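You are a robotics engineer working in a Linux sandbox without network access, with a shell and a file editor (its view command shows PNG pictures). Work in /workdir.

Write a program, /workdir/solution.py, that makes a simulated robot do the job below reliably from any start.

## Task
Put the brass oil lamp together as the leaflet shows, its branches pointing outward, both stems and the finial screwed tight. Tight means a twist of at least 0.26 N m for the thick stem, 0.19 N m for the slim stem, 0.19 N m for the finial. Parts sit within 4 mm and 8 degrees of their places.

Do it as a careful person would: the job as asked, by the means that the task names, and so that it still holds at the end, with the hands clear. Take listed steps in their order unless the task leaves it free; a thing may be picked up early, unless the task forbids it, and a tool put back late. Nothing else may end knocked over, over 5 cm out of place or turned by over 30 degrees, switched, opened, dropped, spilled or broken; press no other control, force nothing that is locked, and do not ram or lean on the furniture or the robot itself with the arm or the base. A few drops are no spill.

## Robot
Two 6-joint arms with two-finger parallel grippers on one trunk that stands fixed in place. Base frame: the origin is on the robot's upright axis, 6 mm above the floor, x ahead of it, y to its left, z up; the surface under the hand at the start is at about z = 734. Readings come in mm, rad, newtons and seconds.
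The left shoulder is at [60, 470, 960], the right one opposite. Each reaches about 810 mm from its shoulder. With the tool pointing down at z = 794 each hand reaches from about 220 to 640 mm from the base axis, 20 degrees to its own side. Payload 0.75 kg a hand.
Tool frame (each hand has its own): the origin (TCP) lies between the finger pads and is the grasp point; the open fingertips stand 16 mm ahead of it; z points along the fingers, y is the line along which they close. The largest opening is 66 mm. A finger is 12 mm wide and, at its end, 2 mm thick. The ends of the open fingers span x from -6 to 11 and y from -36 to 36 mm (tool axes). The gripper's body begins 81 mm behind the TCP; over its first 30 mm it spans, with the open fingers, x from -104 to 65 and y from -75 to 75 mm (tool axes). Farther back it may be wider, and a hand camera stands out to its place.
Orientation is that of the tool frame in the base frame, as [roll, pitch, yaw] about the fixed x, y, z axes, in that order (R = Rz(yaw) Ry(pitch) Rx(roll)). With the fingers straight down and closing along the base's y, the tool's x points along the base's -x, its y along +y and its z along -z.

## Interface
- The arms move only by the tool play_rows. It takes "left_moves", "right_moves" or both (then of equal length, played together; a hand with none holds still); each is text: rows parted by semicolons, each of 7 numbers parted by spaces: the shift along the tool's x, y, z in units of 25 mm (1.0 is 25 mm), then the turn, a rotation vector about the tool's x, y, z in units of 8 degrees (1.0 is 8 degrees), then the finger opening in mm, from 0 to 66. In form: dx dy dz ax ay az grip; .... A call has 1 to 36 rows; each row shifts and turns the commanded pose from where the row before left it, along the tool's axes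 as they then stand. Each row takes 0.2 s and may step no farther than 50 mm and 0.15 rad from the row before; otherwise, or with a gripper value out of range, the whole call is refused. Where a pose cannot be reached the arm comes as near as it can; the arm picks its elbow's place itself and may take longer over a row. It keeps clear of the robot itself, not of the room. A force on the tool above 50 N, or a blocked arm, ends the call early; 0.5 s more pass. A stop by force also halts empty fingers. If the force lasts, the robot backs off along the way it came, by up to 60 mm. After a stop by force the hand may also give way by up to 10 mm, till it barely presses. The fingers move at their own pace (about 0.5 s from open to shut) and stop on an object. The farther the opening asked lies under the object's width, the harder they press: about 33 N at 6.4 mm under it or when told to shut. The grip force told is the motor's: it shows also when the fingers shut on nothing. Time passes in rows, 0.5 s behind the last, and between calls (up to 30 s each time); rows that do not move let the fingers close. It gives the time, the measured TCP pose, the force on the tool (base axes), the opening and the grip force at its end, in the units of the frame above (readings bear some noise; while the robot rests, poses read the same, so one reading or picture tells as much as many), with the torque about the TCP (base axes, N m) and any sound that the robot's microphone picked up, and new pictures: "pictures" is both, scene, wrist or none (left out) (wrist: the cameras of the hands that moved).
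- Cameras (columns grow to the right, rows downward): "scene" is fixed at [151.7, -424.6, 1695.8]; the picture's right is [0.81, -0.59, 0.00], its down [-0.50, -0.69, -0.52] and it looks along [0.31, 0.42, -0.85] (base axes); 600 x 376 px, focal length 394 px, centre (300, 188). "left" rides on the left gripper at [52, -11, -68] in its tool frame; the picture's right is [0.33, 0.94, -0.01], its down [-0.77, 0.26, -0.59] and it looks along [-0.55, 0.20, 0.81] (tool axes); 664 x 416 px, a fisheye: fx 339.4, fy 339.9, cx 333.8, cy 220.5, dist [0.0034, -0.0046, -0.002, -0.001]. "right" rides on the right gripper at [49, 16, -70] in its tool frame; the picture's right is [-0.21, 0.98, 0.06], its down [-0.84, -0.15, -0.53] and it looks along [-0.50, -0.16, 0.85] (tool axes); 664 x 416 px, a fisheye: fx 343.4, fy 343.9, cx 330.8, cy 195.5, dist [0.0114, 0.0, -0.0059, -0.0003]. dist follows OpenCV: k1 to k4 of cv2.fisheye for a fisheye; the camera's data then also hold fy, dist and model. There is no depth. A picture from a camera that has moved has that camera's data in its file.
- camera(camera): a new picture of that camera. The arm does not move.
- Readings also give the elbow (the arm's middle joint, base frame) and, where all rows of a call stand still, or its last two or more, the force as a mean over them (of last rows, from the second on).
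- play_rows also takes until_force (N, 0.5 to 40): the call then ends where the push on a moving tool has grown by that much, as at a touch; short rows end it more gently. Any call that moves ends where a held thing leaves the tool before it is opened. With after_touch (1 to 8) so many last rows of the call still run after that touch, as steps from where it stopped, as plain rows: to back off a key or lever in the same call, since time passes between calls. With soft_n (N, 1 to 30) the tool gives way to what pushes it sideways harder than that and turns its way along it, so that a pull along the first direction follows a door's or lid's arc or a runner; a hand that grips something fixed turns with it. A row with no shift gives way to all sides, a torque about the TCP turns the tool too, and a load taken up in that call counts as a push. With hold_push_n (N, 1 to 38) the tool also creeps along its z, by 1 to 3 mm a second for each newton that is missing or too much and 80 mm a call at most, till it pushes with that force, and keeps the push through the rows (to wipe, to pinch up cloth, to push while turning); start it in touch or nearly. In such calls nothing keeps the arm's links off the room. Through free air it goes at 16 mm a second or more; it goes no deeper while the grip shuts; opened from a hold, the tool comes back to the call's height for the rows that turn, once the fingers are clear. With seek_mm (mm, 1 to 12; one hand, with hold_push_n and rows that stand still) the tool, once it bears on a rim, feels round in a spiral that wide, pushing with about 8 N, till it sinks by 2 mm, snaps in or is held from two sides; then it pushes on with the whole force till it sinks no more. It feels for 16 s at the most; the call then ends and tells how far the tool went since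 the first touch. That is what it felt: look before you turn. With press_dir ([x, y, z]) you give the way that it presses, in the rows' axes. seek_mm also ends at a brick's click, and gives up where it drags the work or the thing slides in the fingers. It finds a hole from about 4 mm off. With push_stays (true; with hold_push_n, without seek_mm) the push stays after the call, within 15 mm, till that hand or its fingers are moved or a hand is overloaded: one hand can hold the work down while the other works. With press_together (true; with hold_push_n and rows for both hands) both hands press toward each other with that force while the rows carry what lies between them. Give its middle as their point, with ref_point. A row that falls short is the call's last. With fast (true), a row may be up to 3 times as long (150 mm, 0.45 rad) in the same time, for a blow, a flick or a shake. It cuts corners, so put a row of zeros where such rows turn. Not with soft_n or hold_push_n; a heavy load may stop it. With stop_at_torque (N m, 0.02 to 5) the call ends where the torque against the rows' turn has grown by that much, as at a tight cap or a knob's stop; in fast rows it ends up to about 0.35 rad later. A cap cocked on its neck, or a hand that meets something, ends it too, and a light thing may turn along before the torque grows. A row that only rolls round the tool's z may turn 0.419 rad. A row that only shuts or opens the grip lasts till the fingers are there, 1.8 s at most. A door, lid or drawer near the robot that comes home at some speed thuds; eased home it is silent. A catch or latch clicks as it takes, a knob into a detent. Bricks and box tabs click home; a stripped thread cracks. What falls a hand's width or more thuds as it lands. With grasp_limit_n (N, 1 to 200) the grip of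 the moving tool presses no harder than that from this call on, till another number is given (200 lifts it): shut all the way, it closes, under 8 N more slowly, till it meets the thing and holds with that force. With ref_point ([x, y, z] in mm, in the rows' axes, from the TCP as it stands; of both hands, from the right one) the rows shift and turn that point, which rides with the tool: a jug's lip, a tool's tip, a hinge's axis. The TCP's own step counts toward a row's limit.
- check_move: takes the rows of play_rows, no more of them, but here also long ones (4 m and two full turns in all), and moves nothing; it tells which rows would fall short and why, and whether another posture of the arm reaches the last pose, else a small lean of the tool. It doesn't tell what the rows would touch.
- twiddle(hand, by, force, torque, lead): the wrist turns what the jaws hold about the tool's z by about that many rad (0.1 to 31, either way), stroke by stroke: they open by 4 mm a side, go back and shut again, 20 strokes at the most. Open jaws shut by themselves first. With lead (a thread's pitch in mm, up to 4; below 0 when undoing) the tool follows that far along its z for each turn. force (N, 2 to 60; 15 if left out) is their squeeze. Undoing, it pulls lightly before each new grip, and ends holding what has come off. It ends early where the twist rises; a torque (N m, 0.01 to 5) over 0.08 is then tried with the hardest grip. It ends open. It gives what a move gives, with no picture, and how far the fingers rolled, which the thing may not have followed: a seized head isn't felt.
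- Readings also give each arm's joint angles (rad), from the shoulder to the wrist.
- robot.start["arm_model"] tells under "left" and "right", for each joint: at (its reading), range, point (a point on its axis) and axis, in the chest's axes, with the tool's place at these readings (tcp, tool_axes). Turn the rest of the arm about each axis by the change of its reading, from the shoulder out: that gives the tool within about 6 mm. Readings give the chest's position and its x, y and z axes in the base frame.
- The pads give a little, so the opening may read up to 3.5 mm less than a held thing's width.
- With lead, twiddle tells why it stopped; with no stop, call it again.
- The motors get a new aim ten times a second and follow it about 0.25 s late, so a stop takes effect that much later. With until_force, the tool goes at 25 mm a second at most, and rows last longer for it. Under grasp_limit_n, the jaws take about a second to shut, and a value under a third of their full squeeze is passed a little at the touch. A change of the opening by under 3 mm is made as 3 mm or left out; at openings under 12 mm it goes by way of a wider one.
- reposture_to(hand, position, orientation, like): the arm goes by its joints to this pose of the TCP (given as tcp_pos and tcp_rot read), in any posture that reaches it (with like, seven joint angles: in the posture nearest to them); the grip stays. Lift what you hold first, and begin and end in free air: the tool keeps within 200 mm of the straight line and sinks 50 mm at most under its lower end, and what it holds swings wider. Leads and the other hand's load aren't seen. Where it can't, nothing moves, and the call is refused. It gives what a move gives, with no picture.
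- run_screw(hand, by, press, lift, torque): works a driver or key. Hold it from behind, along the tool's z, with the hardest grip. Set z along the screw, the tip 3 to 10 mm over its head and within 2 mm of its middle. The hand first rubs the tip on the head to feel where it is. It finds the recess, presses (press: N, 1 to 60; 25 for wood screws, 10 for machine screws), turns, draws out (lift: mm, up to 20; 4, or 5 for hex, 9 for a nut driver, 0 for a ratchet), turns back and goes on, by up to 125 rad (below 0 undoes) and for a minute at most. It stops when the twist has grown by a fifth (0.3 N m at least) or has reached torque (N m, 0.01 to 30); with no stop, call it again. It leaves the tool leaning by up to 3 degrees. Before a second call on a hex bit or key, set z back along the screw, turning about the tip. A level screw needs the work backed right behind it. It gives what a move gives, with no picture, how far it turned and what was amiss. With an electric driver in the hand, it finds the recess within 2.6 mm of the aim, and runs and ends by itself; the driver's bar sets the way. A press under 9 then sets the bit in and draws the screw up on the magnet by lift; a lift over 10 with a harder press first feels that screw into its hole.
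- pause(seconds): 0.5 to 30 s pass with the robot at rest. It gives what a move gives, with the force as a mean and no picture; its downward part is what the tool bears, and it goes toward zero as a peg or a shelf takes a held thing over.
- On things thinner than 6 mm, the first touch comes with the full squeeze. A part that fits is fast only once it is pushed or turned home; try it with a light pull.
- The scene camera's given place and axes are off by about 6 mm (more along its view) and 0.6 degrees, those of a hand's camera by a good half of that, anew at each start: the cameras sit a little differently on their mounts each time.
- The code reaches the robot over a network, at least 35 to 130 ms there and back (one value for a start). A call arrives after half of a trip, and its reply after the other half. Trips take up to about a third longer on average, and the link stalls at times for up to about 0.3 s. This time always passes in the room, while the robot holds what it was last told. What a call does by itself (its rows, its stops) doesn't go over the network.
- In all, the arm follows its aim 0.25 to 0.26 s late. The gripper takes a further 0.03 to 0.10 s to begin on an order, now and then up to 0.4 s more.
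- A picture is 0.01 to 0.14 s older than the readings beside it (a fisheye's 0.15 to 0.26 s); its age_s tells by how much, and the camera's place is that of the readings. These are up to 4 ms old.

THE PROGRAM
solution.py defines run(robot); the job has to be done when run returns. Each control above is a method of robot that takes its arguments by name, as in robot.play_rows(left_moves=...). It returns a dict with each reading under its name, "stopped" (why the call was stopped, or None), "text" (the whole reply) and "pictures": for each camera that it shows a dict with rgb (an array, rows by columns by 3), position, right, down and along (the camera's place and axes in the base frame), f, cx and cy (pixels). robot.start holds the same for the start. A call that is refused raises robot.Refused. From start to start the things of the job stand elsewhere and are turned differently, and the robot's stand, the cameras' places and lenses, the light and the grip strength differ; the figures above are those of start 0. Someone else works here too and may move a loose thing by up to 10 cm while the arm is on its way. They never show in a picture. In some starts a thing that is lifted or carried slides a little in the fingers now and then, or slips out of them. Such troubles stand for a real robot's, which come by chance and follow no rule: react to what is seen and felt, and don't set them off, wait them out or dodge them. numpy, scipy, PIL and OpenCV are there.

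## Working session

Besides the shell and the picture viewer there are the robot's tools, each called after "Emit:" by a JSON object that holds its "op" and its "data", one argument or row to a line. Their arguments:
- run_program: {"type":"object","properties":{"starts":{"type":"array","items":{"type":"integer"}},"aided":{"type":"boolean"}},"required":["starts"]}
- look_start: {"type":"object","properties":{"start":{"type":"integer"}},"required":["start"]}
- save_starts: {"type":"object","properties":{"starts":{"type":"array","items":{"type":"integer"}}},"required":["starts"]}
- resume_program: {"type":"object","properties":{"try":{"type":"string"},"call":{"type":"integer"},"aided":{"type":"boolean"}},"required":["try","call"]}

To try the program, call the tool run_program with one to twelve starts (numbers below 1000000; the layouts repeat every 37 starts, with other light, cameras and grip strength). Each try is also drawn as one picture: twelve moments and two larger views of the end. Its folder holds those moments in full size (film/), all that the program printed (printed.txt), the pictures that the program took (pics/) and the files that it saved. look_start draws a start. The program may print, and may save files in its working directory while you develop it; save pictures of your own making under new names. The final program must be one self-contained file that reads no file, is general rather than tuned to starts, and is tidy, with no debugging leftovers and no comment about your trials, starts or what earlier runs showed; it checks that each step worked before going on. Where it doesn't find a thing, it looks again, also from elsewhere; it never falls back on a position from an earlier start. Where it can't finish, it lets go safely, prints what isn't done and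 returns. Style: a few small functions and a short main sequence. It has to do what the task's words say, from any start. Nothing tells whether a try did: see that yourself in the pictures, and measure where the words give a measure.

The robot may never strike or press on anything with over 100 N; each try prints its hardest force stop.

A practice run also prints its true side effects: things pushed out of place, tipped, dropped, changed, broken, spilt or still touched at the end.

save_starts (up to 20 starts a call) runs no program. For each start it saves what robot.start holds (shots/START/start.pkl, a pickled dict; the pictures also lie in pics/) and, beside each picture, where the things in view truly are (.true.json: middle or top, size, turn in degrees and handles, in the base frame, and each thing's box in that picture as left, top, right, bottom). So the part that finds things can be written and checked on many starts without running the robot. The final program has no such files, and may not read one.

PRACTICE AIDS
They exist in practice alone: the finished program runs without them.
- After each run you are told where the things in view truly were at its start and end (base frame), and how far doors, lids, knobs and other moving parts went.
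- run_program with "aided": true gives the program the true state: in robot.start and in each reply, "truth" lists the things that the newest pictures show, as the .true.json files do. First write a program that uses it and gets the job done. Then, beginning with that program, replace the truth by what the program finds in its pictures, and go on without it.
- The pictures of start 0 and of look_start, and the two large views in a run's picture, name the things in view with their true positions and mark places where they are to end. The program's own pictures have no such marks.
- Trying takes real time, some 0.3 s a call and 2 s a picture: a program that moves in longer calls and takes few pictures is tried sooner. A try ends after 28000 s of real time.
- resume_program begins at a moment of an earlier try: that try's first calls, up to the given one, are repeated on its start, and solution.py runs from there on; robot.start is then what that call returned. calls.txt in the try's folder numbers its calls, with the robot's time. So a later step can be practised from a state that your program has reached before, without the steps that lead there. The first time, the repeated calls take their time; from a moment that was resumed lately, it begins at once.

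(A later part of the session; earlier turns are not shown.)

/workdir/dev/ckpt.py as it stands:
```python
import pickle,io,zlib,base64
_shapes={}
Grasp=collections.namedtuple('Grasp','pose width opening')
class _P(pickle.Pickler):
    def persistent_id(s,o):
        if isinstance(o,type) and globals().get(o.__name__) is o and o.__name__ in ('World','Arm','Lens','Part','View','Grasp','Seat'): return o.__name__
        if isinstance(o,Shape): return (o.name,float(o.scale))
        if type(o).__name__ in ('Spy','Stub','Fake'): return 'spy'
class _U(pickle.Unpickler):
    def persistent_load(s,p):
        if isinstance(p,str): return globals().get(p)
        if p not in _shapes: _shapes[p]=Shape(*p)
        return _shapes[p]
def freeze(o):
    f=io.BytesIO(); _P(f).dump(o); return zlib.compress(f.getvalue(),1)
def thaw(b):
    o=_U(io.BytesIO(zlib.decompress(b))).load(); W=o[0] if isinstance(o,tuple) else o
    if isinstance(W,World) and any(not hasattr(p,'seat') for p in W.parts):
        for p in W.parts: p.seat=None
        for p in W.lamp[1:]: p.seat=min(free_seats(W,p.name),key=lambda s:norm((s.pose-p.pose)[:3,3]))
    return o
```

```bash
cd /workdir && wc -l src/*.py && cat dev/build.py
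```

```text
  104 src/a_math.py
  216 src/b_arm.py
  195 src/c_shapes.py
  122 src/d_view.py
   86 src/e_calibrate.py
  156 src/f_find.py
  113 src/g_world.py
  142 src/h_motion.py
  254 src/i_plan.py
  148 src/j_watch.py
  111 src/k_hands.py
  228 src/l_lamp.py
 1875 total
"""build.py [final] [try=NNN_startK call=N] [until=n] [troubles=n] [main=file]"""
import sys,glob,base64
o=dict(a.split('=') if '=' in a else (a,1) for a in sys.argv[1:])
s='\n\n'.join(open(f).read() for f in sorted(glob.glob('/workdir/src/*.py')))
if 'final' in o: s=''.join(l for l in s.splitlines(True) if not l.rstrip().endswith('# DEV'))
else:
    st=base64.b64encode(open(f"/workdir/runs/{o['try']}/c_{o['call']}.pkl",'rb').read()) if 'try' in o else None
    s+=f"\nSTATE={st!r}\nCALL0={o.get('call',0)}\nUNTIL={o.get('until',99)}\nTROUBLES={o.get('troubles',99)}\n"+open('/workdir/dev/ckpt.py').read()+open('/workdir/dev/harness.py').read()
    if 'main' in o: s+=open(o['main']).read()
compile(s,'s','exec'); open('/workdir/solution.py','w').write(s); print(len(s.splitlines()),'lines')
```

```bash
cd /workdir && cat src/a_math.py src/b_arm.py src/c_shapes.py
```

```text
import collections
import copy
import functools
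import itertools

import cv2
import numpy as np
from scipy import ndimage
from scipy.linalg import block_diag
from scipy.spatial.distance import cdist
from scipy.spatial.transform import Rotation

# ---------------------------------------------------------------- geometry (mm, rad)

X, Y, Z = np.eye(3)
inv = np.linalg.inv


class Trouble(Exception):
    """A step did not go as planned."""


def dot(a, b):
    return np.einsum('...i,...i', a, b)


def norm(v):
    return np.sqrt(dot(v, v))


def unit(v):
    v = np.asarray(v, float)
    return v / (norm(v)[..., None] + 1e-12)


def pose(rotation=np.eye(3), at=(0, 0, 0)):
    rotation, at = np.asarray(rotation), np.asarray(at)
    T = np.zeros(np.broadcast_shapes(rotation.shape[:-2], at.shape[:-1]) + (4, 4))
    T[..., :3, :3], T[..., :3, 3], T[..., 3, 3] = rotation, at, 1
    return T


def shift(by):
    return pose(at=by)


def turn(axis, angle):
    """Poses turned about the coordinate axis 0, 1 or 2."""
    T = pose(at=np.zeros(np.shape(angle) + (3,)))
    i, j = (axis + 1) % 3, (axis + 2) % 3
    T[..., i, i] = T[..., j, j] = np.cos(angle)
    T[..., j, i], T[..., i, j] = np.sin(angle), -np.sin(angle)
    return T


def from_twist(v):
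    v = np.array(v, float)
    return pose(Rotation.from_rotvec(v[..., 3:]).as_matrix(), v[..., :3])


def to_twist(T):
    return np.concatenate([T[..., :3, 3], Rotation.from_matrix(T[..., :3, :3]).as_rotvec()], -1)


def frame(at, z, y):
    """Poses with the given z axis and a y axis as near to y as can be."""
    z = unit(z)
    x = unit(np.cross(y, z))
    return pose(np.stack(np.broadcast_arrays(x, np.cross(z, x), z), -1), at)


def apply(T, points):
    """Points (n, 3) moved by one pose or by each of many."""
    points = np.asarray(points, float)
    if points.ndim == 1:
        return T[..., :3, :3] @ points + T[..., :3, 3]
    return points @ np.swapaxes(T[..., :3, :3], -1, -2) + T[..., None, :3, 3]


def between(A, B, step, angle=0.09):
    """Poses on the straight way from A (left out) to B."""
    v = to_twist(inv(A) @ B)
    n = int(np.ceil(max(norm(v[:3]) / step, norm(v[3:]) / angle, 1e-6)))
    return A @ from_twist(np.arange(1, n + 1)[:, None] / n * v)


def grid(*axes):
    return np.stack(np.meshgrid(*axes, indexing='ij'), -1).reshape(-1, len(axes))


def circle(n):
    return np.arange(n) * 2 * np.pi / n


def cheapest(found):
    return min(found, key=lambda pair: pair[0])[1]


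def spread_out(points, count):
    """Some of the points, far from each other, the first of them near their middle."""
    chosen = [points[norm(points - points.mean(0)).argmin()]]
    while len(chosen) < count:
        chosen.append(points[norm(points[:, None] - chosen).min(1).argmax()])
    return np.array(chosen)
# ---------------------------------------------------------------- the arms

JOINT_AXES = (2, 1, 1, 2, 1, 2)
LINKS = ((0, 0, 0), (0, 0, 0), (59.55, 0, 300), (0, 0, 200), (0, 0, 100), (0, 0, 199.7))
JOINT_LOW = np.array([-1.75, -1.0, 0.36, -2.3, 0.2, -2.95])
JOINT_HIGH = np.array([1.75, 1.19, 2.7, 2.3, 2.14, 2.95])
PARK = np.array([0, 0, 1.7, 0, 1.4, 0])
OPEN = 66
PLAY = np.array([3.5, 10, 6, 2, 2, 5]) * 1e-3
SOFTNESS = 1e-3 / np.array([100, 265, 227, 70, 70, 10])
SAG = np.array([0, 2.7, 2.1, 8, 8, 30]) * 1e-6
LINK_WEIGHTS = ((1, (20, 0, 200), 7.8), (2, (0, 0, 120), 3.9), (3, (0, 0, 50), 3.9),
                (4, (0, 0, 50), 2.0), (5, (-10, 0, -100), 5.9))


class Kinematics:
    """One arm's links, with the errors of its joint readings, base and camera mount."""

    def __init__(self, name):
        self.name = name
        side = -1 if name == 'left' else 1
        self.signs = np.array([side, 1, 1, side, 1, side])
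        self.shoulder = np.array([60, -470 * side, 960.0])
        self.set_errors(np.zeros(18))

    def set_errors(self, errors):
        self.errors = errors
        self.base = shift(self.shoulder) @ from_twist(errors[12:])

    def frames(self, q, true=True):
        T = self.base if true else shift(self.shoulder)
        q = (q + self.errors[:6] * true) * self.signs
        out = []
        for k in range(6):
            step = turn(JOINT_AXES[k], q[..., k])
            step[..., :3, 3] = LINKS[k]
            T = T @ step
            out.append(T)
        return out

    def forward(self, q, true=True):
        return self.frames(q, true)[-1]

    def inverse(self, T, true=True):
        """Joint readings for tool poses; NaN beyond the reach."""
        T = inv(self.base if true else shift(self.shoulder)) @ T
        wrist = T[..., :3, 3] - LINKS[5][2] * T[..., :3, 2]
        upper, lower, crook = np.hypot(59.55, 300), 300, np.arctan2(59.55, 300)
        with np.errstate(invalid='ignore'):
            bend = np.arccos((norm(wrist) ** 2 - upper ** 2 - lower ** 2) / (2 * upper * lower))
        yaw = np.arctan2(wrist[..., 1], wrist[..., 0])
        lift = np.arccos(wrist[..., 2] / norm(wrist)) - crook
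        lift = lift - np.arctan2(lower * np.sin(bend), upper + lower * np.cos(bend))
        M = turn(1, -lift - bend - crook) @ turn(2, -yaw) @ T
        twist, pitch = np.arctan2(M[..., 1, 2], M[..., 0, 2]), np.arccos(np.clip(M[..., 2, 2], -1, 1))
        M = turn(1, -pitch) @ turn(2, -twist) @ M
        q = np.stack([yaw, lift, bend + crook, twist, pitch, np.arctan2(M[..., 1, 0], M[..., 0, 0])], -1)
        return q * self.signs - self.errors[:6] * true

    def jacobian(self, q, link=5, point=(0, 0, 0)):
        """Shift and turn of a point on a link for each joint's turn: (..., joint, 6)."""
        frames = self.frames(q)
        at = apply(frames[link], point)
        rows = []
        for k, T in enumerate(frames):
            axis = T[..., :3, JOINT_AXES[k]] * self.signs[k] * (k <= link)
            rows.append(np.concatenate([np.cross(axis, at - T[..., :3, 3]), axis], -1))
        return np.stack(rows, -2)


def in_range(q, slack=0):
    return ((q > JOINT_LOW - slack) & (q < JOINT_HIGH + slack)).all(-1)


class Arm(Kinematics):
    """Drives one soft arm, aiming ahead of its sag, its load and its joints' friction."""

    def __init__(self, name, robot):
        super().__init__(name)
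        self.robot = robot
        self.read(robot.start)
        picture = robot.start['pictures'][name]
        self.lens, self.told_mount = Lens(picture), inv(self.told) @ camera_pose(picture)
        self.grip, self.held, self.grasp = OPEN, None, None
        self.lean = np.zeros(6)
        self.relax()

    def read(self, reply):
        get = lambda key: reply[f'{self.name}_{key}']
        self.told = pose(Rotation.from_euler('xyz', get('tcp_rot')).as_matrix(), get('tcp_pos'))
        coarse, fine = np.delete(get('joint angles'), 2), self.inverse(self.told, False)
        self.q = fine if np.abs(fine - coarse).max() < 0.01 else coarse
        self.width, self.torque = get('gripper_width'), np.array(get('wrist_torque'))
        return reply

    @property
    def tool(self):
        return self.forward(self.q)

    @property
    def mount(self):
        return self.told_mount @ from_twist(self.errors[6:12])

    def carried(self):
        """The held part, placed in the room."""
        return Part(self.held.shape, self.tool @ self.held.pose)

    def lead(self, q, push=0.0):
        """How far the joints' aim has to lie from q for the arm to stay there and push down."""
        weight = sum(w * self.jacobian(q, link, at)[..., 2] for link, at, w in LINK_WEIGHTS)
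        load = self.held.shape.weight if self.held else 0
        return SAG * weight + SOFTNESS * self.jacobian(q)[..., 2] * (load - push)

    def relax(self):
        """In free air the readings show where the aim is."""
        self.goal = self.q
        self.aim = self.q + self.lead(self.q) + PLAY * self.lean

    def play(self, aims, **options):
        poses = self.forward(np.vstack([self.aim, aims]), False)
        poses = np.concatenate([poses[:1], *(between(A, B, 48, 0.145) for A, B in zip(poses, poses[1:]))])
        steps = to_twist(inv(poses[:-1]) @ poses[1:]) / np.repeat([25, np.radians(8)], 3)
        rows = [' '.join(f'{v:.5f}' for v in (*step, self.grip)) for step in steps]
        self.aim = aims[-1]
        for first in range(0, len(rows), 36):
            moves = {self.name + '_moves': ';'.join(rows[first:first + 36])}
            reply = self.read(self.robot.play_rows(**moves, **options))
            if reply['stopped'] or 'out of reach' in reply['text']:
                self.goal = self.aim = self.q
                raise Trouble(reply['stopped'] or 'out of reach')

    def follow(self, path, push=0.0, free=True, rest=1, **options):
        path = np.array(path)
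        if np.isnan(path).any():
            raise Trouble('out of reach')
        aims = path + self.lead(path, np.reshape(push, (-1, 1)))
        for aim, q in zip(aims, path):
            self.lean = np.clip(self.lean + (q - self.goal) / 0.0015, -1, 1)
            self.goal = q
            aim += PLAY * self.lean
        self.play(np.vstack([aims] + [aims[-1]] * rest), **options)
        if free and norm((self.tool - self.forward(self.goal))[:3, 3]) > 30:
            self.give_way()
            self.relax()
            raise Trouble('the arm is held up')
        if free:
            self.relax()

    def give_way(self):
        """Stays where the arm is, without pressing on anything."""
        self.goal, self.lean = self.q, np.zeros(6)
        self.follow([self.goal], free=False)

    def go(self, *waypoints):
        path, last = [], self.goal
        for q in waypoints:
            probe = self.forward(np.linspace(last, q, 13))
            steps = to_twist(inv(probe[:-1]) @ probe[1:])
            count = 12 * max(norm(steps[:, :3]).max() / 35, norm(steps[:, 3:]).max() / 0.115)
            path.extend(np.linspace(last, q, int(count) + 2)[1:])
            last = q
        self.follow(path)

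    def slide(self, T, step=15, **options):
        self.follow(self.inverse(between(self.forward(self.goal), T, step)), **options)

    def jaws(self, width, **options):
        self.grip = width
        self.play(np.array([self.aim] * 2), **options)

    def picture(self):
        self.read(self.robot.pause(seconds=0.5))
        return View(self, self.robot.camera(camera=self.name)['pictures'][self.name])

    def creep(self, T, point=(0, 0, 0), step=2.5):
        """Goes on to T in short steps; the wrist keeps a point of the tool on its line."""
        start, target = apply(self.tool, point), apply(T, point)
        way = -Z if abs(unit(target - start)[2]) > 0.93 else T[:3, 2]
        count = max(1, int(round((target - start) @ way / step)))
        trace = []  # DEV
        for left in range(count, 0, -1):
            miss = target - apply(self.tool, point)
            trace.append(-miss)  # DEV
            goal = self.inverse(shift(way * (miss @ way) / left) @ self.forward(self.goal))
            across = np.eye(3) - np.outer(way, way)
            levers = across @ self.jacobian(self.q, point=point)[3:5, :3].T
            gain = max(0.45, 0.9 - 0.2 * (count - left))
            goal[3:5] += gain * np.linalg.solve(levers.T @ levers + 1000 * np.eye(2), levers.T @ miss)
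            self.lean[np.abs(goal - self.goal) < 2e-4] = 0
            self.follow([goal], free=False, rest=0)
        debug('   creep', ' '.join('%.1f,%.1f,%.1f' % tuple(e) for e in trace[-1:] + [apply(self.tool, point) - target]))  # DEV

    def sink(self, depth, push):
        """Lowers the tool by a depth or till it is held up, and then lets what is under it bear its load and a push."""
        for _ in range(count := int(max(depth, 0) / 4) + 1):
            self.slide(shift(-depth / count * Z) @ self.forward(self.goal), free=False, rest=0)
            if (self.tool - self.forward(self.goal))[2, 3] > 4:
                break
        self.follow([self.goal], self.held.shape.weight + push, free=False)

    def wiggle(self, depth, push):
        """Pushes the held part down while rocking it, so that it doesn't stay wedged."""
        angles, sizes = 0.8 * np.arange(18), 0.04 * np.sin(np.linspace(0, np.pi, 18))
        rocked = turn(0, sizes * np.cos(angles)) @ turn(1, sizes * np.sin(angles)) @ turn(2, sizes * np.sin(0.6 * angles))
        path = self.inverse(shift(-np.linspace(0, depth * Z, 18)) @ self.carried().pose @ rocked @ inv(self.held.pose))
        self.follow(path, self.held.shape.weight + push, free=False)

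    @property
    def roll(self):
        return self.goal[5] * self.signs[5]

    def twist(self, angle, push=0.0, free=False, rest=0):
        """Rolls the tool about its z, and tells the torque against that."""
        turned = self.goal + [0, 0, 0, 0, 0, angle * self.signs[5]]
        self.follow(np.linspace(self.goal, turned, int(abs(angle) / 0.11) + 2)[1:], push, free, rest)
        return -self.torque @ self.told[:3, 2]
# ---------------------------------------------------------------- the parts' shapes

CELL = 0.25


def sample(image, columns, rows):
    """Bilinear values of an image at pixel places of any array shape."""
    shape, count = np.shape(columns), np.size(columns)
    maps = np.zeros((2, (count // 512 + 1) * 512), np.float32)
    maps[0, :count], maps[1, :count] = np.ravel(columns), np.ravel(rows)
    values = cv2.remap(image, *maps.reshape(2, -1, 512), cv2.INTER_LINEAR, borderMode=cv2.BORDER_REPLICATE)
    return values.reshape(-1, *image.shape[2:])[:count].reshape(shape + image.shape[2:])


def outline_distance(corners):
    """The signed distance to a plane polygon, as a function of two coordinates."""
    corners = np.array(corners, float)
    low, high = corners.min(0) - 12, corners.max(0) + 12
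    u, v = np.meshgrid(*(np.arange(a, b + CELL, CELL) for a, b in zip(low, high)))
    table, inside = np.full(u.shape, np.inf), np.zeros(u.shape, bool)
    for (a, b), (c, d) in zip(corners, np.roll(corners, 1, 0) - corners):
        t = np.clip(((u - a) * c + (v - b) * d) / (c * c + d * d + 1e-9), 0, 1)
        table = np.minimum(table, np.hypot(u - a - t * c, v - b - t * d))
        inside ^= ((v > b + 1e-4) != (v > b + d + 1e-4)) & ((u - a) < (v - b) * c / (d + 1e-12))
    table = np.where(inside, -table, table).astype(np.float32)

    def distance(u, v):
        cu, cv = np.clip(u, float(low[0]), float(high[0])), np.clip(v, float(low[1]), float(high[1]))
        beyond = np.sqrt((u - cu) ** 2 + (v - cv) ** 2)
        return sample(table, (cu - float(low[0])) / CELL, (cv - float(low[1])) / CELL) + 0.9 * beyond
    return distance


def lathe(*profile):
    """A solid turned about z, from its (height, radius) profile."""
    flat = outline_distance([(r, z) for z, r in profile] + [(-r, z) for z, r in profile[::-1]])
    return lambda x, y, z: flat(np.sqrt(x * x + y * y), z)


def slab(outline, across, half):
    """The signed distance to a plate with the given distance to its outline."""
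    face = np.abs(across) - half
    outside = np.sqrt(np.maximum(outline, 0) ** 2 + np.maximum(face, 0) ** 2)
    return outside + np.minimum(np.maximum(outline, face), 0)


PIN_REACH = 71.7
BRANCH_LINE = np.array([(3, 5.5), (9.6, 13.3), (18.6, 16.5), (27.9, 12.4), (35, 3), (41.7, -5.8),
                        (51, -10.9), (60.6, -9.9), (68.5, -3.1), (71.6, 7)])
BRANCH_NORMALS = unit(np.gradient(BRANCH_LINE, axis=0))[:, ::-1] * [-1, 1]


def branch_solid():
    arm = outline_distance(np.vstack([BRANCH_LINE + 4.4 * BRANCH_NORMALS, (BRANCH_LINE - 4.4 * BRANCH_NORMALS)[::-1]]))
    half = [(6.1, 8.9), (6.1, -0.4), (4, -0.4), (4, -20.6), (3, -22.1)]
    tenon = outline_distance(half + [(-x, z) for x, z in half[::-1]])
    pin = lathe((7.3, 7.7), (9.8, 7.7), (9.8, 2.8), (17.7, 2.8), (19.2, 1.5))
    return lambda x, y, z: np.minimum(slab(np.minimum(arm(x, z), tenon(x, z)), y, 3.5), pin(x - PIN_REACH, y, z))


def hub_solid():
    middle = lathe((0, 13), (23, 13))

    def solid(x, y, z):
        along, across = np.maximum(np.abs(x), np.abs(y)), np.minimum(np.abs(x), np.abs(y))
        return np.minimum(middle(x, y, z), slab(slab(along - 28.2, across, 7.6), z - 11.5, 11.5))
    return solid


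def spouted_solid():
    bowl = lathe((0, 22), (14, 40.3), (16, 40.3), (16, 37), (4, 22), (4, 13), (18, 13))

    def solid(x, y, z):
        spout = np.exp(4 * np.cos(5 * np.arctan2(y, x)) - 4) * (x * x + y * y > 400)
        return bowl(x / (1 + 0.14 * spout), y / (1 + 0.14 * spout), z * (1 + 0.12 * spout))
    return solid


ROUND = 24
BRASS_WEIGHT = 8.3e-5
# Each part's solid at nominal size, its count, its order of symmetry about z and the tilts at which it usually rests.
SOLIDS = {
    'foot': (lathe((0, 64.7), (5, 64.7), (5.5, 60), (8, 59.3), (24, 21), (30, 15), (31, 20), (34, 20), (34, 3.6),
                   (59, 3.6), (61, 2)), 1, ROUND, [0]),
    'drip dish': (lathe((0, 38), (12.5, 55), (15, 55.4), (15, 52), (3, 38), (3, 13), (18, 13)), 1, ROUND, [0]),
    'spouted dish': (spouted_solid(), 1, 5, [0]),
    'thick stem': (lathe((0, 13.2), (4.5, 13.2), (14, 9.8), (21, 17.3), (37, 17.3), (46, 7.2), (50.5, 7.7), (54.5, 14.5),
                         (57.5, 14.5), (57.5, 3.6), (85, 3.6), (87.5, 2.2)), 1, ROUND, [0, 90]),
    'hub': (hub_solid(), 1, 4, [0]),
    'cup': (lathe((0, 10.3), (8, 7.5), (11, 7.5), (20.3, 21), (27.5, 21), (28.5, 22.8), (30, 22.8)), 4, ROUND, [0, 62]),
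    'slim stem': (lathe((0, 12.4), (3.5, 12.2), (12.5, 8), (23.5, 7), (26, 8.8), (29, 6.8), (37.5, 7), (42, 12.4),
                        (57.3, 12.4), (62, 6.2), (66, 7), (71, 12.5), (72.5, 12.5), (72.5, 3.6), (95, 3.6), (97.3, 2.2)),
                  1, ROUND, [0, 90]),
    'finial': (lathe((0, 12.4), (17, 12.4), (20, 6), (28.3, 9.2), (35.7, 4.8), (39.7, 5.6), (43.3, 3), (54, 1.5)),
               1, ROUND, [0, 100]),
    'branch': (branch_solid(), 4, 1, [0, 90]),
}


class Shape:
    """A kind of part at its true size, with sample points in it and on it."""

    def __init__(self, name, scale):
        self.name, self.scale = name, scale
        self.solid, self.count, self.symmetry, self.tilts = SOLIDS[name]
        points = scale * grid(np.arange(-68, 84, 2.0), np.arange(-68, 69, 2.0), np.arange(-23, 100, 2.0))
        points = np.random.default_rng(0).permutation(points[self.distance(points) < 1])
        depth = self.distance(points)
        self.body, self.skin = points[depth < -1], points[depth > -1.1]
        self.normals = self.gradient(self.skin)
        self.skin = self.skin - self.distance(self.skin)[:, None] * self.normals
        self.middle = (self.skin.min(0) + self.skin.max(0)) / 2
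        self.middle[:2] *= self.symmetry == 1
        self.radius = norm(self.skin - self.middle).max()
        self.balls = np.c_[spread_out(self.skin[:600], 36), np.ones(36)]
        self.weight = BRASS_WEIGHT * np.clip(0.5 - depth / 2, 0, 1).sum() * (2 * scale) ** 3

    def distance(self, points):
        return self.scale * self.solid(*np.moveaxis((points / self.scale).astype(np.float32), -1, 0))

    def gradient(self, points):
        around = self.distance(points[..., None, :] + 0.4 * np.vstack([np.eye(3), -np.eye(3)]))
        return unit(around[..., :3] - around[..., 3:])

    def graze(self, eyes, rays):
        """How near each ray comes to the solid (below 0: how deep), and where."""
        at = dot(self.middle - eyes, rays)
        for steps in np.arange(-self.radius, self.radius + 3, 3), np.arange(-2, 2.1, 0.4):
            gaps = self.distance(eyes[:, None] + (at[:, None] + steps)[..., None] * rays[:, None])
            at = at + steps[gaps.argmin(1)]
        return gaps.min(1), eyes + at[:, None] * rays

    def overhang(self, eyes, rays, outward, reach):
        """How far each ray lies beyond the stretch of the silhouette that faces its way, and where."""
        gaps, where = self.graze(eyes + reach * outward, rays)
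        normals = self.gradient(where)
        facing = dot(normals, outward)
        return np.where(facing > 0.7, gaps - reach * facing, 99), where - gaps[:, None] * normals


class Part:
    def __init__(self, shape, T):
        self.shape, self.name, self.pose, self.seat = shape, shape.name, T, None

    @property
    def middle(self):
        return apply(self.pose, self.shape.middle)

    def distance(self, points):
        return self.shape.distance(apply(inv(self.pose), points))

    def passing(self, eyes, rays):
        """How near each ray comes to the part."""
        eyes, rays = np.broadcast_arrays(eyes, rays)
        gaps = norm(np.cross(self.middle - eyes, rays)) - self.shape.radius
        near = gaps < 6
        if near.any():
            gaps[near] = self.shape.graze(apply(inv(self.pose), eyes[near]), rays[near] @ self.pose[:3, :3])[0]
        return gaps
    def __repr__(self): return f'<{self.name} {self.middle.round(1)} tilt {np.degrees(np.arccos(np.clip(self.pose[2, 2], -1, 1))):.1f}>'  # DEV


# The hand as balls (x, y, z, radius) in the tool frame; a finger's y counts from its pad.
FINGER = np.array([(x, inner + r, z, r) for z, inner, r, xs in (
    (15, 0, 1, (-2, 2.5, 7)), (12, 0, 1.8, (-3, 2.5, 8)), (8, 0, 2.7, (-3, 2.5, 8)), (3, 0, 3.8, (-3.5, 2.5, 8.5)),
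    (-4, 0, 5.3, (-4.5, 2.5, 9)), (-12, 0.5, 7, (-5.5, 9.5)), (-22, 1, 9, (-7, 11)), (-34, 2, 11, (-10, 13)),
    (-46, 2, 13, (-13, 15)), (-63, 5, 13, (-9, 9))) for x in xs])
FINGER_SECTIONS = (((-3, 8), (0, 2), 16), ((-25, 27), (2, 27), -44), ((-25, 27), (3, 27), -56), ((-19, 19), (6, 27), -75))
PALM = np.array([(0, y, -88, 21) for y in range(-60, 61, 20)] + [
    (-12, 0, -112, 30), (-84, 0, -116, 30), (-52, 0, -122, 20), (0, 0, -155, 42), (0, 0, -200, 42)])
PALM_BOXES = grid([-20, 20], [-76, 76], [-73, -98]), grid([-110, 68], [-30, 30], [-70, -220])


def finger_balls(width):
    one = FINGER + np.multiply.outer(width, [[0, 0.5, 0, 0]])
    return np.concatenate([one, one * [1, -1, 1, 1]], -2)


def finger_pieces(width):
    """The fingers as tapered boxes: (piece, end, corner, xyz)."""
    rings = np.array([[[(x, side * (width / 2 + y), z) for x in xs for y in ys] for xs, ys, z in FINGER_SECTIONS] for side in (-1, 1)])
    return np.stack([rings[:, :-1], rings[:, 1:]], 2).reshape(-1, 2, 4, 3)


def ball_distance(points, balls):
    """The distance from points to the nearest of some balls, where that is small."""
    gaps = np.full(points.shape[:-1], 200.0)
    near = ((points > balls[:, :3].min(0) - 130) & (points < balls[:, :3].max(0) + 130)).all(-1)
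    gaps[near] = (cdist(points[near], balls[:, :3]) - balls[:, 3]).min(1)
    return gaps


def move_balls(T, balls):
    centres = apply(T, balls[..., :3])
    return np.concatenate([centres, np.broadcast_to(balls[..., 3:], centres.shape[:-1] + (1,))], -1)
```

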